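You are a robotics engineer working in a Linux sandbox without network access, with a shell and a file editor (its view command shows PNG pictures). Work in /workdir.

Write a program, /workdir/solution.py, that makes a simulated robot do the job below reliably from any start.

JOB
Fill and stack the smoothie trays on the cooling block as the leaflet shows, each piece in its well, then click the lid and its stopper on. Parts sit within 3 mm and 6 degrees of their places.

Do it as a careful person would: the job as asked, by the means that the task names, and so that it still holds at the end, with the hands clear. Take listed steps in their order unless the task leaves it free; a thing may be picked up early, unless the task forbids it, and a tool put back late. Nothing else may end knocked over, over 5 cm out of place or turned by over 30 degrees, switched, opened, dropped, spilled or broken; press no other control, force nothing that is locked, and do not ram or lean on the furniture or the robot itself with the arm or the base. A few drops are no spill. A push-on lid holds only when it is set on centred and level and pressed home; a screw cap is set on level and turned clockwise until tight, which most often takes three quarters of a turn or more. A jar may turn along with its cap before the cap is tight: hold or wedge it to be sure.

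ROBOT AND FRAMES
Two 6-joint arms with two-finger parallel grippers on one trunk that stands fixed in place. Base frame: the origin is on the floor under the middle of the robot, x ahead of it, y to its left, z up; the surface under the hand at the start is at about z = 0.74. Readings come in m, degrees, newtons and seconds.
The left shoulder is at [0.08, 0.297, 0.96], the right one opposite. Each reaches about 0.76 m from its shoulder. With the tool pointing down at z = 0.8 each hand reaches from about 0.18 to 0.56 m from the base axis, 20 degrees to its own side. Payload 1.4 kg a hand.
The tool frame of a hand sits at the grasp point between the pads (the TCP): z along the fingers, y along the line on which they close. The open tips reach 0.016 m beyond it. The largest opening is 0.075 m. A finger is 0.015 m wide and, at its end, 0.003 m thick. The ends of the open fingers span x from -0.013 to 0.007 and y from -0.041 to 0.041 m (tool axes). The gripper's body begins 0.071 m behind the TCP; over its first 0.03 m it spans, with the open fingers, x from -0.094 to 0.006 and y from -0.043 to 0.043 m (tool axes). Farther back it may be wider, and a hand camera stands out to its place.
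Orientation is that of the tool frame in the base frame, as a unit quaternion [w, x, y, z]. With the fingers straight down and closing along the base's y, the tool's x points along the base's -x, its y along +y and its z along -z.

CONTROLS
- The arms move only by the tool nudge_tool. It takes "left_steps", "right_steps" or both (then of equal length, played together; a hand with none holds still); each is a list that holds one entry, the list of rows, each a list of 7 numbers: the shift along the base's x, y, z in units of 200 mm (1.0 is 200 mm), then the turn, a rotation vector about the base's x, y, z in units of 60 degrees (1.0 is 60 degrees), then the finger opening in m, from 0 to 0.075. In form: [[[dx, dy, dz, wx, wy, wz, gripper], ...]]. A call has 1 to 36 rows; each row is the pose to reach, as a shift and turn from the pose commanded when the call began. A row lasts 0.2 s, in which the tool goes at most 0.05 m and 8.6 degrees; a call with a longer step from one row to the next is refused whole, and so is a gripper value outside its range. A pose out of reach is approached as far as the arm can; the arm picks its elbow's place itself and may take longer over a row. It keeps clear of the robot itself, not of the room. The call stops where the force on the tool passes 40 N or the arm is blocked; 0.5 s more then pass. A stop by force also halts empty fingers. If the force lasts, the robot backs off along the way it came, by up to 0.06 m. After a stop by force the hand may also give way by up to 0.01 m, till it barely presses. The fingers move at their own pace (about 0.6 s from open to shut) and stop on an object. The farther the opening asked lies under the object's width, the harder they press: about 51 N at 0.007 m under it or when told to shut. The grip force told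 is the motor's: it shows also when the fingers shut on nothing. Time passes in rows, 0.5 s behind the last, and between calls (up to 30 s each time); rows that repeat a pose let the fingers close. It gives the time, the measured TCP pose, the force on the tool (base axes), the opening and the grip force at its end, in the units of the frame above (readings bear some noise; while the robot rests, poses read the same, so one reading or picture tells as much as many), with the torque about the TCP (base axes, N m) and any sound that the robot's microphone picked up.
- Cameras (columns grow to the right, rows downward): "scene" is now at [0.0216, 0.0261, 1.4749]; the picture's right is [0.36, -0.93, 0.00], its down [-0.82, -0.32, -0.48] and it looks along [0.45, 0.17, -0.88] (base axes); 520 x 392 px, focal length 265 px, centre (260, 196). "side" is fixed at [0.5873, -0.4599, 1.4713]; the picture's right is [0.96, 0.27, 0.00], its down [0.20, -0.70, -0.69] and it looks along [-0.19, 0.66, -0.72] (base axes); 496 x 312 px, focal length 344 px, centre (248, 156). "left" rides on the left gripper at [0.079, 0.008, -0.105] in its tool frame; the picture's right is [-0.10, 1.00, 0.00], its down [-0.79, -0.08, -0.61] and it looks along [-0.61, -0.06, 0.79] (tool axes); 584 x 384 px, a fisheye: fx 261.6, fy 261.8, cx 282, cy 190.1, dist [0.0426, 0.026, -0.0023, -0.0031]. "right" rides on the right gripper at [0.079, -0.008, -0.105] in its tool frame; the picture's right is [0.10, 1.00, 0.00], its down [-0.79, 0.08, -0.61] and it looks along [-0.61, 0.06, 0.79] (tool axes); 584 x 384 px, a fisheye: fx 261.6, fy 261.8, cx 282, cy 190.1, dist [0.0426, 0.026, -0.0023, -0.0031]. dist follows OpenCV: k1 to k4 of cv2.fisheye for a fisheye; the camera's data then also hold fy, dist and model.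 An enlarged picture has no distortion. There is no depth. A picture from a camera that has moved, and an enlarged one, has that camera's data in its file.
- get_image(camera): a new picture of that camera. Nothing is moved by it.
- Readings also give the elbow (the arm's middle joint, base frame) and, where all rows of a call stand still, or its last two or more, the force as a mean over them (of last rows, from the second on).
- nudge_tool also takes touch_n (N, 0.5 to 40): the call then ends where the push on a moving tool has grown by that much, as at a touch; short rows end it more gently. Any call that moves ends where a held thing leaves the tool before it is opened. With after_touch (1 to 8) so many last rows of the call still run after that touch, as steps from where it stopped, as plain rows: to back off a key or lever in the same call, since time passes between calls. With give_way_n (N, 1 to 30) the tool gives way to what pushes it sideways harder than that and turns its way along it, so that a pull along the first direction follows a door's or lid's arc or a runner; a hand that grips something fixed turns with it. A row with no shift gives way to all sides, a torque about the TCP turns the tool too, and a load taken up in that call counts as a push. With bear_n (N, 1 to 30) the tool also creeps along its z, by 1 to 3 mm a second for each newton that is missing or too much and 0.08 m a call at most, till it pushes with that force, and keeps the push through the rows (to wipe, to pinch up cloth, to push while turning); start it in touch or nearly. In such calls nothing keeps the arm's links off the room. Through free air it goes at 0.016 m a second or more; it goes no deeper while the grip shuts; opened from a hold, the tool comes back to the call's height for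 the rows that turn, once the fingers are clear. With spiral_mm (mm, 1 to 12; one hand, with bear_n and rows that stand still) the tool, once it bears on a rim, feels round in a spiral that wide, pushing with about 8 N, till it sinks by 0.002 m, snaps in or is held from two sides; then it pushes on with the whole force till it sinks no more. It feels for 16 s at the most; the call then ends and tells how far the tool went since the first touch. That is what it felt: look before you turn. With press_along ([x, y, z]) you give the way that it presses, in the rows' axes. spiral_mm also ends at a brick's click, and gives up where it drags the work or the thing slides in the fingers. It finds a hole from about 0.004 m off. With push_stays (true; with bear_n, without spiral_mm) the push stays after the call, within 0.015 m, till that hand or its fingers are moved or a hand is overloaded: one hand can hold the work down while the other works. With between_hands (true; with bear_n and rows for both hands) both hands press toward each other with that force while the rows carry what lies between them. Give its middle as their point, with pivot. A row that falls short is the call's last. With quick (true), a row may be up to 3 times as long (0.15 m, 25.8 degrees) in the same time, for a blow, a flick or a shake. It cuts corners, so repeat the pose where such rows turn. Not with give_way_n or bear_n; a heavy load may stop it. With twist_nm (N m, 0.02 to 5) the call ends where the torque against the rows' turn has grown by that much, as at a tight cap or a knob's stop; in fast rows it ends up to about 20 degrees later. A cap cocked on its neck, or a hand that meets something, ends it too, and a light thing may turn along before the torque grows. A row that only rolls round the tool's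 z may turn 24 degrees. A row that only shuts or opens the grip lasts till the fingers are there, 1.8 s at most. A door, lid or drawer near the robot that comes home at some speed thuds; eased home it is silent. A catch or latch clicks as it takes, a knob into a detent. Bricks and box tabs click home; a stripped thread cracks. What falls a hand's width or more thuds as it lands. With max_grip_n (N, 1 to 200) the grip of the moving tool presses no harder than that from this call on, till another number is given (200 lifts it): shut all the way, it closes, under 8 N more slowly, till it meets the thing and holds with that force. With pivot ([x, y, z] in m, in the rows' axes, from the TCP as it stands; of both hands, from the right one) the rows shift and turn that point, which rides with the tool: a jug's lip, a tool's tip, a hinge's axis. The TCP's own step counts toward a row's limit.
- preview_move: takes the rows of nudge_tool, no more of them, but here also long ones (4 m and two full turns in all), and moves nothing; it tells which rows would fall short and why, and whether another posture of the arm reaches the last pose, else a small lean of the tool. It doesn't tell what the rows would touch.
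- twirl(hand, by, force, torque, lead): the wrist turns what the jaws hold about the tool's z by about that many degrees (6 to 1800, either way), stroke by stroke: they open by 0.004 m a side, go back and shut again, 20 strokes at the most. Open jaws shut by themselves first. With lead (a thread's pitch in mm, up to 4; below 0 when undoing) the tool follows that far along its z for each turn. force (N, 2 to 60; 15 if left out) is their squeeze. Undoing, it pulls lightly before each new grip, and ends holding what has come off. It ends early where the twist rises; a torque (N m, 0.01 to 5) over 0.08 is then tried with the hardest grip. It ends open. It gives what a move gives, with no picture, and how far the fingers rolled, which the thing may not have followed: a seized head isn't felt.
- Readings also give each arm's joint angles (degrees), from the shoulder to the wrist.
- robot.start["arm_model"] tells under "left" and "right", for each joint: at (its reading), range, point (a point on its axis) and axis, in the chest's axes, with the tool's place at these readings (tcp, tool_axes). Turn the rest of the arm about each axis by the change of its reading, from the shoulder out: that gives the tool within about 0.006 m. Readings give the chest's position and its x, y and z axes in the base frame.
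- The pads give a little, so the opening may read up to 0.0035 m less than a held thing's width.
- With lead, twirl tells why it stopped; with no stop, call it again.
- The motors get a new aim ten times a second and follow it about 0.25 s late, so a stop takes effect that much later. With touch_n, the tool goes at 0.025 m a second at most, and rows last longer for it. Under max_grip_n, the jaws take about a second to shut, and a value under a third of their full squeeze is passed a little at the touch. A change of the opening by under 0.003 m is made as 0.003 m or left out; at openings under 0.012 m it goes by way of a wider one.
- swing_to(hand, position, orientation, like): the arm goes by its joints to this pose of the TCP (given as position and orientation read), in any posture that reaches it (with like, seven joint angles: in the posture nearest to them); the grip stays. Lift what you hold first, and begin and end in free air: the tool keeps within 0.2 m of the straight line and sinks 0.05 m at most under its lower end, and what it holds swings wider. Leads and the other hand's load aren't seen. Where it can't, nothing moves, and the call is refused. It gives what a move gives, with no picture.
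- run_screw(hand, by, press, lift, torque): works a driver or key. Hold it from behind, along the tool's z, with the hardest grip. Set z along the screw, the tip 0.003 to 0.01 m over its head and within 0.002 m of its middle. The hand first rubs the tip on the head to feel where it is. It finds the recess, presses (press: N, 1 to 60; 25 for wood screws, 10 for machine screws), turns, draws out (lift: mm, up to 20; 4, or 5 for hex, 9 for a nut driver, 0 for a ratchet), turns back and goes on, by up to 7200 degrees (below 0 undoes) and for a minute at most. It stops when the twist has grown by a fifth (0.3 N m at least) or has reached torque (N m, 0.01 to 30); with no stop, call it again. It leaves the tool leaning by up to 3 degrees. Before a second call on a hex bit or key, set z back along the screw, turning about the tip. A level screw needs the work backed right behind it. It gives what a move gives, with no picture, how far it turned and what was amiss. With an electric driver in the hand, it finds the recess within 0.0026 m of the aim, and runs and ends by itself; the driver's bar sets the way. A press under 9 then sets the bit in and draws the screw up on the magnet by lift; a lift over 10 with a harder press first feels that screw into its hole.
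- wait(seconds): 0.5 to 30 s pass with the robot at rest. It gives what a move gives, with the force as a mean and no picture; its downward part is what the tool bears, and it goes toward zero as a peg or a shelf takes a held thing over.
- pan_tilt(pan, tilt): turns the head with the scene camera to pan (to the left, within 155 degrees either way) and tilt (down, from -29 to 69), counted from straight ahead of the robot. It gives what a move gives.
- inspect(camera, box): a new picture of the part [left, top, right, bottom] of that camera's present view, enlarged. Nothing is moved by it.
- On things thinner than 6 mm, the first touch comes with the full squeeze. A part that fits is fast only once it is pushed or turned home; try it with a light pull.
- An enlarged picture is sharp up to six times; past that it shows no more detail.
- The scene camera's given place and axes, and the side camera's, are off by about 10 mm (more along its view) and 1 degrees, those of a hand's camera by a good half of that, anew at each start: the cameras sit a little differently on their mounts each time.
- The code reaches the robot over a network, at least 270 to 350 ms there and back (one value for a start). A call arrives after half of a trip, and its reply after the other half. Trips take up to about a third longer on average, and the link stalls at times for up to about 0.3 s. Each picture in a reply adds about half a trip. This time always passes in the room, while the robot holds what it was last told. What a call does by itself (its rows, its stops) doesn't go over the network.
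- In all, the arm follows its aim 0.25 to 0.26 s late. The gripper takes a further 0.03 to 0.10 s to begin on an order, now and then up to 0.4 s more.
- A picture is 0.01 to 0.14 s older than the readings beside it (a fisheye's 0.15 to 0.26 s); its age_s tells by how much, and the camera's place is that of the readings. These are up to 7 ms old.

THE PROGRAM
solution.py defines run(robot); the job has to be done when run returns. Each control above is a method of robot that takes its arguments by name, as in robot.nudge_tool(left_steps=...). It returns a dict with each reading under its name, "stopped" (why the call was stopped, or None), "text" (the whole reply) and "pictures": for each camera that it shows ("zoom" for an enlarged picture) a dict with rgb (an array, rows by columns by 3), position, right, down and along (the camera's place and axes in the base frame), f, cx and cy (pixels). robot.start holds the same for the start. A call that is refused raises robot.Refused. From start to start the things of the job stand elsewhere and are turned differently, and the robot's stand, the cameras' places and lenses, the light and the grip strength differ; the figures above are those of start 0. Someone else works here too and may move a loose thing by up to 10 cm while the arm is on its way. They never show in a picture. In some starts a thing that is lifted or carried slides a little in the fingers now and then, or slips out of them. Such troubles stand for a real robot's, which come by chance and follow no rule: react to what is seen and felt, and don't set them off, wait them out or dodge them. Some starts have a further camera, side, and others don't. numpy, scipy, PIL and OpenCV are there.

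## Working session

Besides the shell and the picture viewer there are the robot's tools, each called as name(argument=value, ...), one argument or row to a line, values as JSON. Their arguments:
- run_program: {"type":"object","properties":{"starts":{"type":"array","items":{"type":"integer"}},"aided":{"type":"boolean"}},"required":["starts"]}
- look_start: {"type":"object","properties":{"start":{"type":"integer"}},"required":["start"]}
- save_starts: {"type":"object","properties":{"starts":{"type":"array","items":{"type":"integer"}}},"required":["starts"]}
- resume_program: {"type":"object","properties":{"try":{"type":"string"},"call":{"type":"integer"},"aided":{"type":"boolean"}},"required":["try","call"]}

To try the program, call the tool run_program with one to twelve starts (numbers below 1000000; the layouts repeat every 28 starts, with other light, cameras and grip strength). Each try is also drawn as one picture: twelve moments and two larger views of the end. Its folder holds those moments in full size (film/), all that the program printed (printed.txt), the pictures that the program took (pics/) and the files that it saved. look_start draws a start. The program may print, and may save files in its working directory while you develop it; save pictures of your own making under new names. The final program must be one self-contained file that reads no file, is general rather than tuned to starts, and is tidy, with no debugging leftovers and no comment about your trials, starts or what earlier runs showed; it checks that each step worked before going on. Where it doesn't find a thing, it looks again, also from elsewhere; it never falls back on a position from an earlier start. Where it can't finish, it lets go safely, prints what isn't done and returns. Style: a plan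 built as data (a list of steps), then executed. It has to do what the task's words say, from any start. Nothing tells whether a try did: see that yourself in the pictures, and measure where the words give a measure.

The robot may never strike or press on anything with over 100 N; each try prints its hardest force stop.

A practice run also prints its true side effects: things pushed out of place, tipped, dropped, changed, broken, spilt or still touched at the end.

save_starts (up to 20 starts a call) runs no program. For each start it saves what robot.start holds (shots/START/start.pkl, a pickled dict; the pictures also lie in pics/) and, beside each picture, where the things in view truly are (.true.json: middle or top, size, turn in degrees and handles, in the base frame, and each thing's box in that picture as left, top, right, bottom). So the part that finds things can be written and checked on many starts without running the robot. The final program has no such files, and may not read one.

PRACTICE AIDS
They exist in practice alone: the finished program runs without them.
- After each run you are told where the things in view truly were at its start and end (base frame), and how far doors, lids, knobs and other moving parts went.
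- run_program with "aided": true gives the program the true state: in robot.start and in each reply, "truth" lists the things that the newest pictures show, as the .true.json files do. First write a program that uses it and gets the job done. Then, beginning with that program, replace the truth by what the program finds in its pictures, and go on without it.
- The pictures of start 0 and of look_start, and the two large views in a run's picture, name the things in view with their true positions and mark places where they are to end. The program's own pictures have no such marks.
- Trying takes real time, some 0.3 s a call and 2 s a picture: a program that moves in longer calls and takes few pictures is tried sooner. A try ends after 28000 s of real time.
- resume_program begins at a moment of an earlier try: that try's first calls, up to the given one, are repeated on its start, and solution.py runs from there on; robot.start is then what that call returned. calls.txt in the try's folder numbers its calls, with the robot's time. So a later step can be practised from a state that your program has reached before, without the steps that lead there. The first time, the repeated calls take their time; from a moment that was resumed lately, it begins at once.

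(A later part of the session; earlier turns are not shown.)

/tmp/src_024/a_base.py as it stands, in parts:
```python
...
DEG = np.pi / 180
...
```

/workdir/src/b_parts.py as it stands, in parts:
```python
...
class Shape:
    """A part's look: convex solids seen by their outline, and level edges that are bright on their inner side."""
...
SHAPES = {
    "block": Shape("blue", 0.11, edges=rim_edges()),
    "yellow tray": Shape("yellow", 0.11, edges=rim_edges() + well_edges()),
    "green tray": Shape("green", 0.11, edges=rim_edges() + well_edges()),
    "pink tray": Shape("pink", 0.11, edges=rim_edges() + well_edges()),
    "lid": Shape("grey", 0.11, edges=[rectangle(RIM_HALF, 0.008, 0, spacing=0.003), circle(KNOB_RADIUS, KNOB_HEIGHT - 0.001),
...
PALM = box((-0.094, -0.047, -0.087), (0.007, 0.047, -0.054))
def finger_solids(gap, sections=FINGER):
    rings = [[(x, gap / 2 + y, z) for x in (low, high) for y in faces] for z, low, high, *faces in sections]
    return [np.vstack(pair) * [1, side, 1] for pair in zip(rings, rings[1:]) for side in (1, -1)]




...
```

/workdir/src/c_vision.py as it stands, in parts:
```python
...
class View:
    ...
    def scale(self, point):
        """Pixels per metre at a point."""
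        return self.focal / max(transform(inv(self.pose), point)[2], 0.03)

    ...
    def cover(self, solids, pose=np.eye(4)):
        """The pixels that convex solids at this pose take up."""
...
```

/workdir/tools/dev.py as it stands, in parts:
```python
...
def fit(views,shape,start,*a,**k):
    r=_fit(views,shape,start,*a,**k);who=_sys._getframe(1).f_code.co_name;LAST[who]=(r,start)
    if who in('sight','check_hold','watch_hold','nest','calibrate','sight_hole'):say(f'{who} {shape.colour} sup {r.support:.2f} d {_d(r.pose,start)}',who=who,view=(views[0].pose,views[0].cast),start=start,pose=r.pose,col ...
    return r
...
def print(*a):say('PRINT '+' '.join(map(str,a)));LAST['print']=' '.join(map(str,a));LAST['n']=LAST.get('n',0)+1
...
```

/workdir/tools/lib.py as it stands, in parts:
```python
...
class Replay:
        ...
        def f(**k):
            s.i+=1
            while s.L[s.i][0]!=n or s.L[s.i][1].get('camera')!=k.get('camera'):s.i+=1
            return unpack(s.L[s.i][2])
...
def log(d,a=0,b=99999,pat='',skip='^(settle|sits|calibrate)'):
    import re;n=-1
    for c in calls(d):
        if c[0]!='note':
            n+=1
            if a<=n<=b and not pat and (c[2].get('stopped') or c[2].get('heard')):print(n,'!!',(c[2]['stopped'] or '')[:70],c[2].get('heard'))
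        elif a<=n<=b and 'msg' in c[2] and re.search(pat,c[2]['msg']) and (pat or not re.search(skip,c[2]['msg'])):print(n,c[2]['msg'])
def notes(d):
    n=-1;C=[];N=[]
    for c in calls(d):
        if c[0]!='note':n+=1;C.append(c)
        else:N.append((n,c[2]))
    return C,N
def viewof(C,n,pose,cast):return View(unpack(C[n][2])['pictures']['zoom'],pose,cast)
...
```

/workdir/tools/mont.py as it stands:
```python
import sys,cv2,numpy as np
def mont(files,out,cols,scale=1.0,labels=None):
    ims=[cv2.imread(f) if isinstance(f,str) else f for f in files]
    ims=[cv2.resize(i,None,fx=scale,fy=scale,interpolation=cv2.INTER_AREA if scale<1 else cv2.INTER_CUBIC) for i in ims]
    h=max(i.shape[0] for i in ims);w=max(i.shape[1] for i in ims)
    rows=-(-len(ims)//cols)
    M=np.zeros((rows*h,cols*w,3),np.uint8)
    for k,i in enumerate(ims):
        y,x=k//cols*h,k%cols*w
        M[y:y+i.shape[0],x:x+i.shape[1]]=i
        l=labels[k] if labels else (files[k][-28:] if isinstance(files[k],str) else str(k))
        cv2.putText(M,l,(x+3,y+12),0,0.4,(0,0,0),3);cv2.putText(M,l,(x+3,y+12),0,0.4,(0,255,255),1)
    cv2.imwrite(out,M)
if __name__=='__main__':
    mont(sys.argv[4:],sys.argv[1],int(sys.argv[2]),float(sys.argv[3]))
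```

```bash
cd /workdir && cat src/h_skills.py
```

```text
# ---------------------------------------------------------------- handling

HOVER = 0.04
SEEKING = np.vstack([0 * X, 0 * X, around(0, 0.0005)[[0, 6, 3, 9]], 0 * X, around(0, 0.001)[[0, 6, 2, 8, 4, 10]]])
TIPPING, INSET = 0.006, 0.004
CORNERS = np.array(list(product((1, -1), (1, -1), [0])))
SIGHTING_ERROR = np.diag(freedom(0.0008, 0.2, 0.2) ** 2)


class Worker:
    """The two arms and the head, and what they can do together."""

    def __init__(self, robot):
        self.robot = robot
        self.arms = [Arm(robot, side) for side in ARM_BASES]
        self.room = Room(robot)
        self.ready, self.held, self.step = False, None, None
        self.tried, self.misses, self.clicked = [], 0, set()

    def get_ready(self):
        for arm in self.arms:
            arm.anchor()
            arm.glide(np.linspace(arm.motors, arm.PARKED[arm.side], 20), 0.042)
            arm.find_mount()
        self.room.survey_flats()
        self.room.level_camera()
        self.survey()
        for arm in self.arms:
            self.calibrate(arm)
            self.park(arm)
        self.ready = True

    def survey(self):
        """Clear the head's view and look over the table, or with a full hand only at the stack."""
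        if self.held:
            self.stand_by()
            self.room.follow_stack()
        else:
            for arm in self.arms:
                self.park(arm)
            self.room.survey_flats()
            self.room.survey_small()

    def travel(self, arm, goal, terrain, load=(), clearance=0.018, **options):
        """Go to some joint angles: straight up, over all that is in the way, and straight down."""
        points = np.vstack([hand_points(arm.gap), hand_points(max(arm.opening, arm.gap)), *load])
        line = np.linspace(arm.motors, goal, int(np.abs(goal - arm.motors).max() / DEG) + 2)
        lift = np.zeros(len(line))
        for _ in range(3):
            lift += (terrain.lift_needed(arm.calibration.tool(raised(line, lift)), points) + clearance).clip(0)
            lift = np.minimum(np.maximum.accumulate(lift), np.maximum.accumulate(lift[::-1])[::-1])
        lift = ndimage.uniform_filter1d(ndimage.maximum_filter1d(lift, 17), 15, mode="nearest")
        path = [raised(line[0], np.linspace(0, lift[0], 8)), raised(line, lift), raised(goal, np.linspace(lift[-1], 0, 8))]
        arm.glide(np.vstack(path), np.r_[[0.018] * 8, [0.04] * len(line), [0.018] * 8], **options)

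    def park(self, arm):
        if np.abs(arm.motors - arm.PARKED[arm.side]).max() > 15 * DEG:
            self.travel(arm, arm.PARKED[arm.side], Terrain(self.room), hold=1)

    def vantage(self, arm, place, roll):
        """Joint angles from which the hand camera sees a place well, with the wrist rolled about so."""
        offset = place - ARM_BASES[arm.side]
        azimuth, distance = np.arctan2(offset[1], offset[0]), norm(offset[:2])
        lean, back, rolls = np.array(list(product(np.arange(0, 55, 5) * DEG, np.arange(0, 0.35, 0.02), (roll, roll / 2)))).T
        poses = level(place, azimuth) @ frame(np.outer(-back, X) + 0.095 * Z) @ turn(Y, np.pi - lean) @ turn(Z, rolls)
        joints = arm.calibration.joints(poses)
        seen = (inv(poses @ arm.calibration.mount) @ [*place, 1])[:, :3]
        off_axis = np.arccos(unit(seen) @ unit(np.array([0, -0.25, 1])))
        return joints[np.argmin(5 * norm(seen, axis=1) + 2 * off_axis ** 2 + 0.3 * lean + 0.3 * np.abs(rolls - roll)
                                + 100 * (joint_margin(joints) < 2 * DEG))]

    def calibrate(self, arm):
        """Learn an arm's errors by looking from several sides at parts that the head has measured."""
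        tour = {"left": [("pink tray", 20), ("yellow tray", 70), ("green tray", -70), ("lid", -40), ("lid", 60)],
                "right": [("lid", -70), ("lid", 0), ("lid", 70)]}[arm.side]
        terrain, cast_known = Terrain(self.room), False
        for kind, roll in tour:
            for thing in self.room.all(kind):
                self.travel(arm, self.vantage(arm, thing.place, roll * DEG), terrain, clearance=0.05)
                view = arm.look(around(thing.place, 0.14))
                if not cast_known:
                    view.cast = arm.camera.cast = cast_like(view, self.room.overview)
                    cast_known = True
                found = Fit(thing.pose, 0, None)
                for shift in (0 * X, *around(0, 0.025)[::2]):
                    if found.support < 0.55:
                        again = fit([view], SHAPES[kind], moved(thing.pose, shift), freedom(0.02, 5, 5), 0.025)
                        found = max(found, again, key=support_of)
                if found.support > 0.4:
                    arm.calibration.learn(arm.links, inv(view.pose) @ found.pose, thing.pose, SIGHTING_ERROR + 9 * found.covariance)

    def stand_by(self):
        """Take the held thing to the side of the stack."""
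        grasp, arm = self.held, self.held.arm
        aside = self.room.top.place - ARM_BASES[arm.side]
        joints = np.array([0, 33, 85, 62, 0, 0]) * DEG
        joints[AZIMUTH] = np.arctan2(aside[1], aside[0]) + (42 if arm.side == "left" else -42) * DEG
        joints[ROLL] = arm.motors[ROLL]
        terrain, points = Terrain(self.room), np.vstack([hand_points(arm.gap), grasp.load])
        lift = terrain.lift_needed(arm.calibration.tool(joints), points) + 0.025
        self.travel(arm, raised(joints, max(lift, 0)), terrain, [grasp.load])

    def sight(self, arm, thing, other_views=()):
        """A resting thing's pose as the arm's own camera sees it."""
        shape = SHAPES[thing.kind]
        view = arm.look(around(thing.place, shape.radius + 0.024))
        if thing.kind in SMALL:
            place = spotted(view, thing)
            if place is None:
                raise Setback(f"the {thing.kind} is no longer where it was")
            thing.pose = frame(place, thing.pose[:3, :3])
            found = resting_pose([view, *other_views], thing, self.room.floors(place))
        else:
            found = fit([view], shape, thing.pose, freedom(0.004, 0.7, 1), 0.008)
        if found.support < 0.35:
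            raise Setback(f"the {thing.kind} does not look as it did")
        return self.room.top_up(found.pose) if thing.kind in PIECES else found.pose

    def check_hold(self):
        """Measure with the hand camera how the held thing lies in the fingers. Returns the view."""
        grasp, arm, kind = self.held, self.held.arm, self.held.thing.kind
        view = arm.look(around(transform(arm.tool, grasp.point), SHAPES[kind].radius + 0.015))
        eye, view.pose = view.pose, inv(arm.tool) @ view.pose
        loose = np.r_[0.002, 0.0007, 0.001, np.array([4, 20 if kind == "stopper" else 6, 6]) * DEG]
        found = fit([view], SHAPES[kind], inv(grasp.hold), *((loose, 0.006) if kind in SMALL else (freedom(0.006, 4, 4), 0.012)))
        if found.support < 0.3:
            raise Setback(f"the {kind} is not in the hand as it should be")
        grasp.hold, view.pose = inv(found.pose), eye
        return view

    def watch_hold(self):
        """Measure with the head where the held tray or lid is, which also takes up what the arm is off by."""
        self.check_hold()
        grasp, thing = self.held, self.held.thing
        expected = grasp.arm.tool @ inv(grasp.hold)
        view = self.room.look(around(expected[:3, 3] - 0.015 * Z, 0.125))
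        found = fit([view], SHAPES[thing.kind], expected, freedom(0.003, 1, 1.5, 0.002), 0.008)
        if found.support > 0.25:
            grasp.hold = inv(found.pose) @ grasp.arm.tool
        return view, grasp.arm.tool @ inv(grasp.hold)

    def terrain_around(self, thing):
        return Terrain(self.room, thing if thing.kind in SMALL else None)

    def choose(self, things, seat):
        """The handiest grasp on any of some things."""
        grasps = []
        for thing in sorted(things, key=lambda thing: norm(thing.place - self.room.top.place)):
            terrain, tries = self.terrain_around(thing), sum(norm(pose[:3, 3] - thing.place) < 0.03 for pose in self.tried)
            for arm in self.arms:
                grasps.append(best_grasp(arm, terrain, thing, seat, self.tried))
                grasps[-1].cost += 2 * tries
                if grasps[-1].cost < 2.5:
                    return grasps[-1]
        best = min(grasps, key=lambda grasp: grasp.cost)
        if best.cost > BLOCKED_COST + 2 * len(self.tried):
            raise Setback(f"no {best.thing.kind} is within reach")
        return best

    def approach(self, grasp, seat):
        """Hover over a thing and look at it again from close by, till the grasp planned from there holds good."""
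        thing = grasp.thing
        head_views = [self.room.look(around(thing.place, 0.03))] if thing.kind in SMALL else []
        head_views = [view for view in head_views if spotted(view, thing) is not None]
        for attempt in range(4):
            arm, planned, grasp.arm.opening = grasp.arm, grasp, grasp.opening
            self.travel(arm, raised(arm.calibration.joints(planned.pose), HOVER), Terrain(self.room))
            thing.pose = self.sight(arm, thing, head_views)
            grasp = best_grasp(arm, self.terrain_around(thing), thing, seat, self.tried, planned.pose, 1 + 2 * attempt)
            shift, spin = difference(grasp.pose, planned.pose)
            if grasp.cost > planned.cost + 10:
                grasp = self.choose([thing], seat)
            elif norm(shift) < 0.012 and norm(spin) < (20 + 5 * attempt) * DEG:
                return grasp
            if grasp.arm is not arm:
                self.park(arm)
        raise Setback(f"no steady grasp was found for the {thing.kind}")

    def pick(self, grasp, seat):
        try:
            grasp = self.approach(grasp, seat)
        finally:
            self.tried.append(grasp.pose)
        arm, thing, grip = grasp.arm, grasp.thing, GRIPS[grasp.thing.kind]
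        arm.poise(grasp.pose, grip.point, 0.019)
        arm.settle(moved(grasp.pose, 0.017 * Z), grip.point, 0.0025, rounds=3)
        if arm.settle(grasp.pose, grip.point, 0.001, rounds=3) > 0.004:
            arm.rise(0.02)
            raise Setback(f"the fingers did not get round the {thing.kind}")
        arm.settle(grasp.pose, grip.point, 0.001, rounds=2)
        arm.shut(grip.force)
        if abs(arm.gap + 0.0015 - grasp.width) > (0.0022 if thing.kind in TRAYS else 0.005):
            arm.open(grasp.opening)
            arm.rise(0.02)
            raise Setback(f"the fingers did not close on the {thing.kind}")
        self.held, arm.clicked = grasp, False
        self.room.things.remove(thing)
        arm.rise(0.02)
        self.check_hold()

    def carry(self, goals, costs=0):
        """Take the held thing to just over the handiest of some goal poses, and return that one."""
        grasp, arm, terrain = self.held, self.held.arm, Terrain(self.room)
        costs = costs + pose_costs(arm, terrain, goals @ grasp.hold, grasp.opening)
        if costs.min() > BLOCKED_COST:
            grasp.direct = False
            raise Setback(f"the {grasp.thing.kind} can't be put down as it is held")
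        goal = goals[costs.argmin()]
        self.travel(arm, raised(arm.calibration.joints(goal @ grasp.hold), HOVER), terrain, [grasp.load])
        return goal

    def lower(self, goal, height, tolerance, rounds=5, foot=(0, 0, 0)):
        """Creep until the held thing, or a given point of it, is at a height over its goal. Returns the miss."""
        grasp = self.held
        radius = max(SHAPES[grasp.thing.kind].radius, 0.02)
        return grasp.arm.settle(moved(goal @ grasp.hold, height * Z), transform(inv(grasp.hold), foot), tolerance, rounds, radius)

    def release(self):
        grasp, self.held = self.held, None
        self.room.things.append(Thing(grasp.thing.kind, grasp.arm.tool @ inv(grasp.hold)))
        grasp.arm.open(grasp.opening)
        grasp.arm.rise(0.018)

    def set_down(self):
        """Put a small part where the left arm can take it well."""
        grasp, thing = self.held, self.held.thing
        goal = self.carry(*relay_poses(grasp, Terrain(self.room), self.room.table_edge))
        self.room.half_righted.append((goal[:3, 3], np.cross(goal[:3, :3] @ np.cross(thing.pose[2, :3], Z), Z)))
        self.check_hold()
        grasp.arm.poise(goal @ grasp.hold, grasp.point, 0.012)
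        self.lower(goal, 0.002 * (thing.kind in PIECES), 0.0015, rounds=3)
        self.release()

    def put_back(self):
        """Let go of the held thing where it was taken."""
        grasp, arm = self.held, self.held.arm
        self.travel(arm, raised(arm.calibration.joints(grasp.pose), HOVER), Terrain(self.room), [grasp.load])
        arm.poise(grasp.pose, TIPS, 0.005)
        self.release()

    def aim(self, seat):
        """A seat's pose as the holding hand's camera sees it."""
        top, arm = self.room.top, self.held.arm
        seen = inv(arm.calibration.camera(arm.links)) @ self.sight(arm, top)
        arm.calibration.learn(arm.links, seen, top.pose, 2 * SIGHTING_ERROR)
        self.check_hold()
        return arm.calibration.camera(arm.links) @ seen @ inv(top.pose) @ seat

    def fill(self, seat):
        """Lay the held piece into its well."""
        grasp, goal = self.held, self.aim(seat)
        grasp.arm.poise(goal @ grasp.hold, grasp.point, 0.013)
        self.lower(goal, 0.007, 0.002, rounds=3)
        self.lower(self.aim(seat), 0.0025, 0.0008)
        self.release()

    def nest(self, seat):
        """Dip a corner of the held tray or lid into the rim below, draw it against that rim's walls and lay it level."""
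        grasp, arm, kind, top = self.held, self.held.arm, self.held.thing.kind, self.room.top
        view, pose = self.watch_hold()
        view.hidden = view.cover([np.vstack(BODIES[kind])], pose)
        below = fit([view], SHAPES[top.kind], top.pose, freedom(0.003, 0.1, 1, 0.0003), 0.004)
        if below.support < 0.2 or norm(difference(below.pose, top.pose)[0]) > 0.005:
            raise Setback(f"the {top.kind} is no longer where it was")
        corner = CORNERS[np.argsort(-CORNERS @ grasp.hold[:3, 3])[self.misses % 4]]
        self.misses += 1
        foot = corner * [*RIM_HALF - WALL, 0] - drop_of(kind, np.eye(4)) * Z
        tipped = seat @ frame(foot, rotation(np.cross(Z, corner * TIPPING / [*2 * RIM_HALF, 1]))) @ frame(-foot)
        outward = seat[:3, :3] @ corner
        arm.poise(tipped @ grasp.hold, transform(inv(grasp.hold), foot), 0.017)
        self.lower(moved(tipped, -INSET * outward), 0.010, 0.002, 3, foot)
        self.watch_hold()
        self.lower(moved(tipped, -INSET * outward), FOOT[kind] - 0.004, 0.001, 4, foot)
        self.lower(tipped, FOOT[kind] - 0.004, 0.001, 1, foot)
        arm.push(arm.motors, transform(inv(grasp.hold), foot), 1.6 * outward)
        shift = (transform(arm.tool @ inv(grasp.hold), foot) - transform(seat, foot)) * [1, 1, 0]
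        target = moved(seat, shift) @ grasp.hold
        arm.push(arm.calibration.joints(target), TIPS, outward - 6 * Z)
        return target

    def stack(self, seat):
        arm = self.held.arm
        arm.push(arm.calibration.joints(self.nest(seat)), TIPS, 0 * Z)
        self.release()

    def click_home(self, target):
        """Press the held part down, and let go of it once it has clicked."""
        grasp, kind = self.held, self.held.thing.kind
        grasp.arm.press(target, grasp.point)
        if not grasp.arm.clicked:
            grasp.arm.rise(0.015)
            raise Setback(f"the {kind} did not click")
        self.clicked.add(kind)
        self.release()

    def close(self, seat):
        self.click_home(self.nest(seat))

    def sight_hole(self, goal):
        """The mouth of the lid's hole, measured in the same close view as the held stopper."""
        view, grasp = self.check_hold(), self.held
        stopper = view.cover(BODIES["stopper"], grasp.arm.tool @ inv(grasp.hold))
        view.hidden |= ndimage.binary_dilation(stopper, iterations=6)
        return fit([view], KNOB, goal, freedom(0.002, 0.1, 0.01), 0.003).pose

    def plug(self, seat):
        """Put the held stopper's peg into the lid's hole, aiming a little differently after each miss, and press it home."""
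        grasp, arm, goal, peg = self.held, self.held.arm, self.aim(seat), FOOT["stopper"]
        for _ in range(4):
            arm.poise(goal @ grasp.hold, grasp.point, peg + 0.010)
            self.lower(goal, peg + 0.004, 0.0015, 3, -peg * Z)
            aside = SEEKING[self.misses % len(SEEKING)] - arm.drift(grasp.point, 0.002)
            self.misses += 1
            goal = self.sight_hole(goal)
            self.lower(moved(goal, aside), peg + 0.002, 0.0004, 8, -peg * Z)
            arm.dip()
            goal = self.sight_hole(goal)
            tip = transform(inv(goal) @ arm.tool @ inv(grasp.hold), -peg * Z)
            if tip[2] < -0.001 or arm.clicked:
                return self.click_home(goal @ grasp.hold)
            arm.rise(0.012)
        raise Setback("the stopper missed its hole")

    def recover(self):
        """After a setback: get the arms in hand again, and see whether the held thing is still there."""
        grasp = self.held
        if grasp and grasp.arm.clicked:
            self.clicked.add(grasp.thing.kind)
            grasp.arm.open(grasp.opening)
            self.held = None
        for arm in self.arms:
            arm.back_off()
        if self.held:
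            grasp.arm.rest(hold=5)
            if grasp.arm.gap < max(0.3 * grasp.width, grasp.width - 0.008):
                self.held = None

    def leave(self):
        """Put back what is held and take the hands away."""
        for _ in range(3):
            with suppress(Setback, self.robot.Refused):
                self.recover()
                if self.held:
                    self.put_back()
        for arm in self.arms:
            with suppress(Setback, self.robot.Refused):
                self.park(arm)

    def is_done(self, step, was_done):
        room = self.room
        if step.action != "fill":
            return step.part in (room.stacked if step.action == "stack" else self.clicked)
        if step.onto != room.top.kind:
            return step.onto in room.stacked
        if any(room.on_stack(flat) for flat in room.all(*RISE) if flat is not room.top):
            return was_done
        return room.sits(step.part, seat_of(step, room.top.pose), 1.4 if was_done else 1.0)

    def search(self, kind):
        """Look for a missing part with the head turned other ways, then with the hand cameras behind the stack."""
        room, found = self.room, self.room.search(kind)
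        for arm, way in product(self.arms, around(0, 0.13)[::3]) if kind in SMALL else ():
            if not found:
                place = (room.top.place + way) * [1, 1, 0] + BOARD_Z * Z
                self.survey()
                self.travel(arm, raised(self.vantage(arm, place, 0), 0.13), Terrain(room))
                found = [thing for thing in room.find_small(arm.look(around(place, 0.15))) if thing.kind == kind and thing.support > SURE]
        room.things = distinct(found + room.things)
        return [thing for thing in found if thing in room.things]

    def fetch(self, plan, todo):
        """Pick up the part for the next step, but before that any piece that lies astray on the stack."""
        room, top = self.room, self.room.top
        seats = {step: seat_of(step, top.pose) for step in plan if step.onto == top.kind}
        taken = [seat[:3, 3] for step, seat in seats.items() if step not in todo]
        loose = [thing for thing in room.things if thing.kind not in PIECES or all(norm(thing.place - place) > 0.012 for place in taken)]
        strays = [thing for thing in loose if thing.kind in PIECES and room.on_stack(thing) and thing.support > SURE]
        if strays:
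            things = strays[:1]
            self.step = min((step for step in seats if step in todo and step.part == things[0].kind),
                            key=lambda step: norm(seats[step][:3, 3] - things[0].place), default=None)
        else:
            self.step, kind = todo[0], todo[0].part
            spare = [thing for thing in loose if thing.kind == kind][:sum(step.part == kind for step in todo)]
            things = [thing for thing in spare if thing.support > SURE] or self.search(kind) or [thing for thing in spare if thing in room.things]
            if not things:
                raise Setback(f"no {kind} is in sight")
        self.pick(self.choose(things, seats.get(self.step)), seats.get(self.step))

    def attempt(self, plan, todo):
        """One try at getting on with the steps that are still to do."""
        if not self.held:
            self.fetch(plan, todo)
        if self.held.direct:
            seats = turned_copies(self.step.part, seat_of(self.step, self.room.top.pose))
            getattr(self, self.step.action)(self.carry(seats))
        elif self.held.thing.kind in SMALL:
            self.set_down()
        else:
            self.put_back()
```

```bash
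cd /workdir && cat tools/lib.py | head -220 && cat tools/x4.py tools/x3.py tools/dev.py
```

```text
import glob,pickle,sys,time,json
for _f in sorted(glob.glob('/workdir/src/[a-z]_*.py')): exec(compile(open(_f).read(),_f,'exec'))
from mont import mont
np.set_printoptions(precision=2,suppress=True,linewidth=190)
CAST=np.array([-.055,.04])
def draw(view,shape,pose,im=None,col=(255,255,255)):
    if im is None: im=view.rgb[...,::-1].clip(0,255).astype(np.uint8).copy()
    P,N=samples(view,shape,pose)
    for u in view.project(P):cv2.circle(im,tuple(np.round(u).astype(int)),0,col,-1)
    return im
def crop(im,uv,r,size=240):
    M=np.array([[1,0,r-uv[0]],[0,1,r-uv[1]]],float)*size/(2*r);return cv2.warpAffine(im,M,(size,size))
def toolT(r,h):
    q=r[h+'_orientation'];return frame(r[h+'_position'],Rotation.from_quat([*q[1:],q[0]]).as_matrix())
def survey_logs():
    for f in sorted(glob.glob('/workdir/runs/007_*/log.pkl')):
        log=pickle.load(open(f,'rb'));Zs=[]
        for n,kw,r,c in log:
            if 'left_position' in r:last=r
            if n=='get_image':tr=r['truth']
            if n=='inspect':Zs.append((kw['camera'],r['pictures']['zoom'],r.get('aim'),last))
        yield f.split('start')[-1][:-8],log[0][2],tr,Zs
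def edge_pixels(v,sh,pose,reach=.001):
    P,N=outline_samples(v,sh.solids,pose,.001) if not sh.edges else edge_samples(v,sh.edges,pose);u=v.project(P);ok=v.shows(u);u,N=u[ok],N[ok];sc=v.scale(pose[:3,3])
    o,w=edge_candidates(v,sh,u,N,reach*sc,np.clip(.0008*sc,1.5,3.5));w=w*np.exp(-.5*(o/(reach*sc))**2);i=w.argmax(1);k=np.arange(len(i));ok=w[k,i]>.4
    return (u+N*o[k,i][:,None])[ok]
def sdist(v,solids,pose,u):
    ds=[]
    for so in solids:
        px=v.project(transform(pose,so));h=px[cv2.convexHull(px.astype(np.float32),returnPoints=False)[:,0]];n=unit((np.roll(h,-1,0)-h)[:,::-1]*[1,-1])
        ds.append((u@n.T-(h*n).sum(1)).max(1))
    return np.min(ds,0)/v.scale(pose[:3,3])
MD=np.r_[[1e3]*3,[1/DEG]*3]
def dif(a,b): return np.concatenate(difference(a,b))*MD
COLS=[(255,0,0),(0,160,0),(0,0,255),(0,0,0),(200,0,200),(0,160,255),(160,160,0)]
def plot(series,xr,yr,dx,dy,size=(420,280)):
    im=np.full((size[1],size[0],3),255,np.uint8);f=lambda x,y:(int((x-xr[0])/(xr[1]-xr[0])*size[0]),int((yr[1]-y)/(yr[1]-yr[0])*size[1]))
    for x in np.arange(np.ceil(xr[0]/dx),xr[1]/dx)*dx:cv2.line(im,f(x,yr[0]),f(x,yr[1]),(220 if x else 120,)*3)
    for y in np.arange(np.ceil(yr[0]/dy),yr[1]/dy)*dy:cv2.line(im,f(xr[0],y),f(xr[1],y),(220 if y else 120,)*3)
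    for k,(xs,ys) in enumerate(series):
        for x,y in zip(xs,ys):cv2.circle(im,f(x,y),2,COLS[k%7],-1)
    return cv2.rectangle(im,(0,0),(size[0]-1,size[1]-1),0)
def bundle(solids,d,colour,items,fr,sd=3,its=4):
    """items: list of (view,pose); each view gets its own pose within fr. d in mm."""
    d=np.array(d,float);d0=d.copy();poses=[p for v,p in items]
    for it in range(its):
        sh=Shape(colour,.02,solids(d));F=[fit([v],sh,p,fr,.004) for v,p in items];poses=[f.pose for f in F];U=[edge_pixels(v,sh,p,.001) for (v,_),p in zip(items,poses)]
        for _ in range(3):
            H=np.eye(len(d))/sd**2;g=(d-d0)/sd**2;RR=[];back=[]
            for (v,p0),p,u in zip(items,poses,U):
                r,J=derivative(lambda x:sdist(v,solids(d+x[6:]*1e3),moved(p,x[:3],x[3:6]),u)/.0002,np.zeros(6+len(d)),2e-5);J[:,6:]/=1e3;w=.3/(1+r*r)
                A=J.T@(J*w[:,None]);b=J.T@(w*r);A[:6,:6]+=np.diag(fr**-2);b[:6]+=dif(p,p0)/MD/fr**2;Ai=inv(A[:6,:6]);K=A[6:,:6]@Ai
                H=H+A[6:,6:]-K@A[:6,6:];g=g+b[6:]-K@b[:6];RR.append(r);back.append((Ai@b[:6],K.T))
            st=-np.linalg.solve(H,g);d=d+st;poses=[moved(p,*(-a-K@st).reshape(2,3)) for p,(a,K) in zip(poses,back)]
    E=np.array([dif(p,p0) for p,(v,p0) in zip(poses,items)]);print(colour,len(items),d,'res',(np.median(abs(np.concatenate(RR)))*.2).round(3),'sup',np.percentile([f.support for f in F],[10,50]),'shift',E.mean(0)[:3],E.std(0)[:3]);return d,poses
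def calls(d):
    f=open((d if d[0]=='/' else '/workdir/runs/'+d)+'/calls.pkl','rb');L=[]
    while 1:
        try:L.append(pickle.load(f))
        except Exception:return L
def unpack(r):
    r=dict(r);r['pictures']={k:{**p,'rgb':cv2.imdecode(p['rgb'],1)} for k,p in r.get('pictures',{}).items()};return r
class Replay:
    def __init__(s,L):s.L=[c for c in L if c[0]!='note'];s.start=unpack(s.L[0][2]);s.i=0
    def __getattr__(s,n):
        def f(**k):
            s.i+=1
            while s.L[s.i][0]!=n or s.L[s.i][1].get('camera')!=k.get('camera'):s.i+=1
            return unpack(s.L[s.i][2])
        return f
def qof(r,h):
    a=r[h+'_joint angles'];m=1 if h=='left' else -1;return np.array([-m*a[0],a[1],a[3],a[4],m*(a[5]-90),-m*a[6]])
def show(d,a=0,b=9999):
    n=-1
    for c in calls(d):
        if c[0]=='note':
            if a<=n<=b and 'msg' in c[2]:print('   #',c[2]['msg'])
            continue
        n+=1
        if not a<=n<=b:continue
        if c[0]=='nudge_tool':
            h='left' if 'left_steps' in c[1] else 'right';r=c[2];rows=np.array(c[1][h+'_steps'][0]);f=lambda v,k=1:' '.join(f'{x:.{k}f}' for x in v)
            print(n,h[0],len(rows),'d',f(rows[-1,:3]*200),'| p',f(np.array(r[h+'_position'])*1e3),'| q',f(qof(r,h)),'| F',f(r[h+'_contact_force'],0),'| g',round(r[h+'_finger_gap']*1e3,1),r[h+'_finger_force'],r['stopped'] or '',r.get('sound',''))
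        else:print(n,c[0],c[1].get('camera',''))
def pics(d,ns,cols=4,scale=.7,out='v/a.png'):
    L=[c for c in calls(d) if c[0]!='note'];ns=[n for n in ns if n<len(L) and L[n][2]['pictures']]
    mont([list(unpack(L[n][2])['pictures'].values())[0]['rgb'][...,::-1] for n in ns],out,cols,scale,[str(n) for n in ns])
def lags(d,h='left',a=0,b=9999):
    B=frame(ARM_BASES[h]);out=[];C=np.eye(4)
    for n,c in enumerate([c for c in calls(d) if c[0]!='note']):
        if c[0]=='swing_to' and c[1]['hand']==h:o=c[1]['orientation'];C=frame(c[1]['position'],Rotation.from_quat([*o[1:],o[0]]).as_matrix());row=np.zeros(6);k=0
        elif c[0]=='nudge_tool' and h+'_steps' in c[1]:row=np.array(c[1][h+'_steps'][0][-1]);C=moved(C,row[:3]*.2,row[3:6]*60*DEG);k=len(c[1][h+'_steps'][0])
        else:continue
        if a<=n<=b:out.append((n,k,row[:3]*200,inverse(inv(B)@C)/DEG-qof(c[2],h),dif(C,toolT(c[2],h)),c[2]))
    return out
def log(d,a=0,b=99999,pat='',skip='^(settle|sits|calibrate)'):
    import re;n=-1
    for c in calls(d):
        if c[0]!='note':
            n+=1
            if a<=n<=b and not pat and (c[2].get('stopped') or c[2].get('heard')):print(n,'!!',(c[2]['stopped'] or '')[:70],c[2].get('heard'))
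        elif a<=n<=b and 'msg' in c[2] and re.search(pat,c[2]['msg']) and (pat or not re.search(skip,c[2]['msg'])):print(n,c[2]['msg'])
def notes(d):
    n=-1;C=[];N=[]
    for c in calls(d):
        if c[0]!='note':n+=1;C.append(c)
        else:N.append((n,c[2]))
    return C,N
def viewof(C,n,pose,cast):return View(unpack(C[n][2])['pictures']['zoom'],pose,cast)
SH={s.colour:s for k,s in SHAPES.items() if k!='stopper'}
def fitpic(C,n,k,size=None):
    v=viewof(C,n,*k['view']);sh=SHAPES[k['kind']] if 'kind' in k else SH[k['colour']];im=draw(v,sh,k['pose'],draw(v,sh,k['start'],col=(255,0,0)));return im
def fitpics(sel,cols=4,scale=.6):
    ims=[];lab=[]
    for d,ns in sel.items():
        C,N=notes(d)
        for n,k in N:
            if n in ns and 'view' in k:ims.append(fitpic(C,n,k));lab.append(f"{d[9:]}:{n} {k['sup']:.2f}")
    mont(ims,'v/a.png',cols,scale,lab)
def moves(d,thr=.004):
    """truth changes of things that are far from both TCPs or not held"""
    C,N=notes(d);prev=None;out=[]
    for n,c in enumerate(C):
        r=c[2]
        if 'left_position' in r:last=r
        t=r.get('truth')
        if not t:continue
        if prev and len(prev)==len(t):
            for a,b in zip(prev,t):
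                dd=norm(np.subtract(a['centre'],b['centre']))
                held=any(l[h+'_finger_force']>1.5 and norm(np.subtract(l[h+'_position'],x['centre']))<b['size'][0] for h in('left','right') for l,x in((last,b),))
                if a['name']==b['name'] and dd>thr and not held:out.append(f"{n} t={last['time_s']:.0f} {b['name']} {a['centre']}->{b['centre']} tilt {b['tilt']}")
        prev=t
    return out
def head(d,k=75):
    f=open(f'runs/{d}/calls.pkl','rb');C=[];N=[]
    while len(C)<k:
        try:c=pickle.load(f)
        except EOFError:break
        (N.append((len(C)-1,c[2])) if c[0]=='note' else C.append(c))
    return C,N
np.set_printoptions(linewidth=200,suppress=True)

def experiment(robot):
    w,note=restore(robot,'026_start2',240);seat=note['goal']
    grasp, arm, goal, peg = w.held, w.held.arm, w.aim(seat), FOOT["stopper"]
    def tip(g):return (transform(arm.tool @ inv(grasp.hold), -peg * Z)-g[:3,3])*1e3
    for off in [(0,2),(0,-2),(2,0),(-2,0),(0,1.3),(0,-1.3),(1.3,0),(-1.3,0),(0,.7),(0,-.7),(.7,0),(-.7,0),(0,0)]:
        arm.poise(goal @ grasp.hold, grasp.point, peg + 0.010)
        w.lower(goal, peg + 0.004, 0.0015, 3, -peg * Z)
        aside = np.r_[off,0]/1e3 - arm.drift(grasp.point, 0.002)
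        goal = w.sight_hole(goal)
        w.lower(moved(goal, aside), peg + 0.002, 0.0004, 8, -peg * Z);a=tip(goal)
        goal = w.sight_hole(goal);b=tip(goal)
        arm.dip()
        goal = w.sight_hole(goal);say(f'PECK {off} reckoned {_f(a,2)} seen {_f(b,2)} after {_f(tip(goal),2)} {arm.clicked}')
        if arm.clicked or off==(0,0):break
        arm.rise(0.012)
    arm.press(goal@grasp.hold,grasp.point);goal = w.sight_hole(goal);say(f'PECK home {_f(tip(goal),2)} {arm.clicked}')

def experiment(robot):
    w=Worker(robot);left=carry_out(w,[s for s in make_plan() if s.action!='fill']);w.leave();print('left',len(left))

# ---- development tracing (never part of the final file)
import sys as _sys
_MD=np.r_[[1e3]*3,[1/DEG]*3]
def _f(v,k=1):return '['+' '.join(f'{x:.{k}f}' for x in np.ravel(v))+']'
def _d(a,b):return _f(np.concatenate(difference(a,b))*_MD)
def _p(p):return f'{_f(p[:3,3]*1e3)} yaw {yaw_of(p)/DEG:.0f} tilt {np.arccos(np.clip(p[2,2],-1,1))/DEG:.1f}'
def say(msg,**k):Rec.me.note('log',msg=msg,cpu=time.process_time(),**k)
def _wrap(cls,name,after=None,before=None):
    f=getattr(cls,name)
    def g(s,*a,**k):
        b=before(s,*a,**k) if before else None
        r=f(s,*a,**k)
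        if after:after(s,r,b,*a,**k)
        return r
    setattr(cls,name,g)
_fit=fit;LAST={}
def fit(views,shape,start,*a,**k):
    r=_fit(views,shape,start,*a,**k);who=_sys._getframe(1).f_code.co_name;LAST[who]=(r,start)
    if who in('sight','check_hold','watch_hold','nest','calibrate','sight_hole'):say(f'{who} {shape.colour} sup {r.support:.2f} d {_d(r.pose,start)}',who=who,view=(views[0].pose,views[0].cast),start=start,pose=r.pose,colour=shape.colour,sup=r.support)
    return r
_rp=resting_pose
def resting_pose(views,thing,floors,*a,**k):
    r=_rp(views,thing,floors,*a,**k);say(f'resting {thing.kind} sup {r.support:.2f} {_p(r.pose)} floors {_f(floors,3)}',who='resting',views=[(v.pose,v.cast,v.n) for v in views],start=thing.pose.copy(),pose=r.pose,kind=thing.kind,floors=floors,sup=r.support);return r
_wrap(Camera,'enlarge',lambda s,r,b,*a:setattr(r,'n',Rec.me.n))
def state(w):
    r=w.room;g=w.held
    return dict(arms=[(a.calibration.values,a.calibration.covariance,a.calibration.mount,a.camera.cast,a.aim,a.links,a.opening) for a in w.arms],room={k:v for k,v in r.__dict__.items() if k in('stacked','board','table_edge','misalignment','head','half_righted')},cast=r.camera.cast,things=[(t.kind,t.pose,t.support) for t in r.things],clicked=w.clicked,step=w.step and tuple(w.step),held=g and (g.arm.side,g.thing.kind,g.thing.pose,g.pose,g.hold,g.width,g.direct))
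def _survey(w,r,b):say('survey '+'/'.join(k[0] for k in w.room.stacked)+' '+' '.join(f'{k[:3]}{len(w.room.all(k))}' for k in BODIES if w.room.all(k)),state=state(w),who='survey',stack_view=w.room.stack_view.n)
_wrap(Worker,'survey',_survey)
_wrap(Worker,'attempt',before=lambda w,plan,todo:say(f'=== {describe(todo[0])}',state=state(w),step=tuple(todo[0])))
def _g(g):return f'{g.arm.side} {g.thing.kind} at {_p(g.thing.pose)} cost {g.cost:.1f} w {g.width} lean {tilt_of(g.pose)/DEG:.0f} direct {g.direct}'
_wrap(Worker,'choose',lambda w,g,b,*a:say('choose '+_g(g)))
_wrap(Worker,'approach',lambda w,g,b,*a:say('approach '+_g(g)))
_wrap(Worker,'carry',lambda w,r,b,*a:say(f'carried to {_p(r)} lean {tilt_of(r@w.held.hold)/DEG:.0f}',state=state(w),goal=r))
_wrap(Worker,'lower',lambda w,r,b,goal,h,*a,**k:say(f'lowered h {h*1e3:.1f} miss {r*1e3:.1f} off {_d(w.held.arm.tool@inv(w.held.hold),goal)}',state=state(w),goal=goal))
_wrap(Arm,'settle',lambda s,r,b,t,p,tol,*a,**k:say(f'settle {Rec.me.n-b} calls miss {r*1e3:.1f}/{tol*1e3:.1f} off {_d(s.tool@frame(p),t@frame(p))}',who='settle',calls=Rec.me.n-b,miss=r,tol=tol),lambda *a,**k:Rec.me.n)
_wrap(Arm,'shut',lambda s,r,b,*a:say(f'shut gap {s.gap*1e3:.1f} force {s.grip_force}'))
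_n=nested
def nested(t,b):r=_n(t,b);say(f'nested {r} {t.kind} d {_d(t.pose,b.pose@frame(RISE[t.kind]*Z))}');return r
_wrap(Arm,'press',lambda s,r,b,*a:say(f'press {s.clicked} calls {Rec.me.n-b}'),lambda *a:Rec.me.n)
def _sits(s,r,b,kind,seat,*a):
    f=LAST.pop('fits',None)
    if f:say(f'sits {kind} {r} sup {f[0].support:.2f} d {_d(f[0].pose,seat)}',who='sits',kind=kind,seat=seat,pose=f[0].pose,sup=f[0].support,ok=r,quiet=1)
_wrap(Room,'sits',_sits)
_print=print
def print(*a):say('PRINT '+' '.join(map(str,a)));LAST['print']=' '.join(map(str,a));LAST['n']=LAST.get('n',0)+1
def restore(robot,d,call):
    """Rebuild a Worker from the last state note at or before a call of an earlier try."""
    f=open(f'/workdir/runs/{d}/calls.pkl','rb');n=-1;first=None
    while n<=call:
        try:c=pickle.load(f)
        except EOFError:break
        first=first or c[2]
        if c[0]!='note':n+=1
        elif 'state' in c[2]:note=c[2]
    st=note['state'];robot.start=dict(robot.start,pictures={k:{**p,'rgb':cv2.imdecode(p['rgb'],1)} for k,p in first['pictures'].items()})
    w=Worker(robot);w.ready=True;w.step=st.get('step') and Step(*st['step']);w.clicked=st['clicked'];w.room.__dict__.update(st['room']);w.room.camera.cast=st['cast'];w.room.things=[Thing(*t) for t in st['things']]
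    for a,v in zip(w.arms,st['arms']):a.calibration.values,a.calibration.covariance,a.calibration.mount,a.camera.cast,a.aim,a.links,a.opening=v;a.anchored=True
    if st['held']:side,kind,tp,*rest=st['held'];w.held=Grasp(0,w.arms[side=='right'],Thing(kind,tp),*rest)
    return w,note
_run=run
def run(robot):
    robot=Rec(robot)
    try:(globals().get('experiment') or _run)(robot)
    except Exception:print(traceback.format_exc()[-900:])
    _print('cpu',round(time.process_time()),'prints',LAST.get('n'),LAST.get('print','')[:70])
_wrap(Arm,'push',lambda s,r,b,j,p,F:say(f'push {_f(F)} moved {_d(s.tool@frame(p),b@frame(p))}'),lambda s,*a:s.tool)
```

```bash
cd /workdir && ls runs | tail -30 && du -sh runs && df -h /workdir | tail -1 && cat tools/t13.py
```

```text
014_start8
015_start0
015_start12
015_start3
015_start8
016_start0
016_start12
016_start3
016_start8
017_start12
018_start12
019_start12
020_start12
021_start8
022_start8
023_start8
024_start1
024_start10
024_start11
024_start13
024_start18
024_start2
024_start21
024_start23
024_start24
024_start26
024_start5
024_start7
026_start2
027_start2
2.8G	runs
/dev/vda        252G  5.0G   77G   7% /
from lib import *
R={}
for d in [d[5:] for r in sys.argv[1:] for d in sorted(glob.glob(f'runs/{r}_*'))]:
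    if d in('024_start5','024_start7','024_start10'):continue
    C,N=notes(d);cur=None;first=False;kind=None
    for n,k in N:
        m=k.get('msg','')
        if m.startswith('approach'):kind=m.split()[2];first=True
        if k.get('who')=='check_hold' and kind in SMALL:
            if first:dd=dif(k['pose'],k['start']);first=False;ray=unit(k['view'][0][:3,3]-k['pose'][:3,3]);hd=[dd[:3]@ray,dd[0],dd[2]]
        if m.startswith('lowered h 2.5'):
            T=k['goal']@k['state']['held'][4];cur=dict(kind=kind,to=unit((T[:3,:3]@ray)*[1,1,0]),hd=hd,off=np.array(m.split('[')[1][:-1].split(),float)[:3],goal=k['goal'],w=k['state']['held'][5])
        if k.get('who')=='sits' and cur and norm(k['seat'][:3,3]-cur['goal'][:3,3])<.012:
            e=dif(k['pose'],k['seat'])[:3]-cur['off'];s=np.cross(Z,cur['to']);tr=[np.nan]*2
            T=[t for c in C[n-3:n+1] for t in c[2].get('truth') or []];P=[t for t in T if norm(np.subtract(t['centre'],k['seat'][:3,3]))<.02 and kind in t['name']];Q=[t for t in T if 'tray' in t['name'] and abs(t['centre'][2]-k['seat'][2,3])<.008 and norm(np.subtract(t['centre'],k['seat'][:3,3]))<.1]
            if P and Q:
                F=level(Q[0]['centre'],Q[0]['yaw']*DEG);t=min((P[0]['centre']-transform(F,[*w,0]) for w in WELLS.values()),key=norm)*1e3-cur['off'];tr=[t@cur['to'],t@s]
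            R.setdefault((cur['kind'],cur['w']),[]).append([*cur['hd'],e@cur['to'],e@s,*tr]);R.setdefault((d,0),[]).append(R[cur['kind'],cur['w']][-1]);cur=None
print('hold: toward cam, x, z | head: toward, across | truth: toward, across')
for k,v in sorted(R.items()):print(k,len(v),np.nanmean(v,0).round(1),np.nanstd(v,0).round(1))
```

```bash
cd /workdir && tools/r <<'E'
from lib import *
log('027_start2',pat='PECK')
C,N=notes('027_start2')
L=[(n,k) for n,k in N if k.get('who') in('check_hold','sight_hole')]
print([(n,k['who'][0]) for n,k in L][-12:])
E
```

```text
16 PECK (0, 2) reckoned [0.46 1.99 1.72] seen [0.91 1.61 1.83] after [0.80 1.58 0.75] False
27 PECK (0, -2) reckoned [0.22 -1.82 1.81] seen [-0.16 -1.91 2.15] after [-0.49 -1.84 0.89] False
41 PECK (2, 0) reckoned [2.56 -0.12 2.07] seen [2.07 0.31 1.60] after [1.95 0.37 0.80] False
54 PECK (-2, 0) reckoned [-1.78 -0.41 2.04] seen [-1.59 -0.65 2.13] after [-2.07 1.05 -3.49] False
64 PECK (0, 1.3) reckoned [0.41 1.56 1.97] seen [0.52 0.84 2.00] after [0.15 0.99 0.30] False
79 PECK (0, -1.3) reckoned [1.09 -1.21 2.01] seen [1.75 -1.13 2.54] after [1.32 -0.89 0.80] False
87 PECK (1.3, 0) reckoned [1.88 -0.25 1.62] seen [1.70 -0.80 1.80] after [1.39 -0.59 0.87] False
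97 PECK (-1.3, 0) reckoned [-0.65 0.04 1.56] seen [-0.97 0.08 1.40] after [-2.21 0.83 -3.54] False
107 PECK (0, 0.7) reckoned [0.34 0.86 2.12] seen [0.13 0.86 2.17] after [-0.40 0.85 -0.32] False
116 PECK (0, -0.7) reckoned [0.24 -0.88 1.84] seen [0.18 -1.11 1.87] after [-0.04 -1.18 0.80] False
131 PECK (0.7, 0) reckoned [2.34 -0.56 1.97] seen [2.48 -0.44 2.50] after [2.26 -0.32 0.78] False
148 PECK (-0.7, 0) reckoned [0.90 0.76 3.44] seen [1.26 0.85 3.66] after [0.79 0.89 0.84] False
160 PECK (0, 0) reckoned [0.14 0.04 1.71] seen [0.12 0.52 1.90] after [-2.21 0.77 -3.57] False
164 PECK home [-1.85 0.75 -4.69] True
[(146, 'c'), (146, 's'), (148, 'c'), (148, 's'), (154, 'c'), (154, 's'), (158, 'c'), (158, 's'), (160, 'c'), (160, 's'), (164, 'c'), (164, 's')]
```

```bash
cd /workdir && cat > tools/t14.py <<'E'
from lib import *
C,N=notes('027_start2')
L={}
for n,k in N:
    if k.get('who') in('check_hold','sight_hole'):L.setdefault(n,{})[k['who']]=k
base=[s.copy() for s in SHAPES['stopper'].solids]
for sc in (1,1.01,1.018,1.025):
    sh=Shape('blue',.016,[s*sc for s in base])
    for n in (54,97,160,164,131,41):
        a,b=L[n]['check_hold'],L[n]['sight_hole'];v=viewof(C,n,*a['view'])
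        tool=b['view'][0]@inv(a['view'][0])
        gap=[c for c in C[:n] if 'left_finger_gap' in c[2]][-1][2]['left_finger_gap']
        v.hidden=ndimage.binary_dilation(v.cover(finger_solids(gap)+[PALM]),iterations=int(.0008*v.scale(0*X))+2)
        p=a['pose']
        for _ in range(4):f=fit([v],sh,p,np.r_[0.002, 0.0007, 0.001, np.array([4, 20, 6]) * DEG],.006);p=f.pose
        r=inv(b['pose'])@tool@p
        print(sc,n,round(f.support,2),'flange',r[:3,3]*1e3,'axis',r[:2,2]/DEG,'in tool',p[:3,3]*1e3)
E
tools/r tools/t14.py
```

```text
1 54 0.82 flange [ 1.12 -1.8   2.8 ] axis [-1.46  1.44] in tool [ 5.73  0.17 21.36]
1 97 0.81 flange [ 1.41 -1.68  2.77] axis [-1.09  1.35] in tool [ 5.76  0.17 21.3 ]
1 160 0.81 flange [ 1.48 -1.64  2.74] axis [-0.73  0.95] in tool [ 5.66  0.15 21.38]
1 164 0.89 flange [ 1.27 -1.58  1.66] axis [-0.71  0.33] in tool [ 5.76  0.15 21.26]
1 131 0.84 flange [-1.76  1.41  7.07] axis [0.22 0.01] in tool [ 5.63  0.17 21.38]
1 41 0.84 flange [-1.87  0.72  7.07] axis [-0.08  0.49] in tool [ 5.68  0.19 21.38]
1.01 54 0.81 flange [ 0.45 -0.99  1.78] axis [-1.59  1.43] in tool [ 4.95  0.09 22.6 ]
1.01 97 0.82 flange [ 0.74 -0.88  1.78] axis [-1.24  1.31] in tool [ 5.    0.11 22.51]
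1.01 160 0.82 flange [ 0.82 -0.87  1.76] axis [-0.86  1.12] in tool [ 4.93  0.1  22.59]
1.01 164 0.88 flange [ 0.56 -0.71  0.65] axis [-0.72  0.24] in tool [ 4.95  0.07 22.53]
1.01 131 0.84 flange [-2.48  2.29  6.05] axis [ 0.03 -0.25] in tool [ 4.8   0.08 22.67]
1.01 41 0.83 flange [-2.59  1.54  6.09] axis [-0.02  0.45] in tool [ 4.88  0.13 22.61]
1.018 54 0.74 flange [-0.06 -0.42  1.44] axis [ 0.23 -0.5 ] in tool [ 4.3   0.05 23.11]
1.018 97 0.64 flange [ 0.56 -0.66  2.65] axis [ 5.41 -7.32] in tool [ 4.51  0.08 21.75]
1.018 160 0.81 flange [ 0.26 -0.19  0.96] axis [-0.91  0.96] in tool [ 4.28  0.03 23.59]
1.018 164 0.88 flange [-0.02 -0.05 -0.16] axis [-0.87  0.25] in tool [ 4.32  0.03 23.55]
1.018 131 0.83 flange [-2.99  2.89  5.3 ] axis [-0.02  0.08] in tool [ 4.25  0.04 23.6 ]
1.018 41 0.83 flange [-3.11  2.12  5.33] axis [-0.04  0.88] in tool [ 4.33  0.1  23.55]
1.025 54 0.62 flange [-0.25 -0.17  2.11] axis [ 5.68 -7.89] in tool [ 3.83  0.01 22.54]
1.025 97 0.62 flange [ 0.24 -0.28  2.35] axis [ 6.13 -8.48] in tool [ 4.1   0.04 22.16]
1.025 160 0.82 flange [-0.16  0.32  0.31] axis [-0.97  1.17] in tool [ 3.81 -0.02 24.39]
1.025 164 0.89 flange [-0.46  0.45 -0.8 ] axis [-0.84  0.56] in tool [ 3.85  0.01 24.35]
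1.025 131 0.83 flange [-3.44  3.43  4.65] axis [-0.08  0.09] in tool [ 3.74 -0.01 24.42]
1.025 41 0.83 flange [-3.56  2.69  4.66] axis [-0.27  0.68] in tool [ 3.81  0.02 24.39]
```

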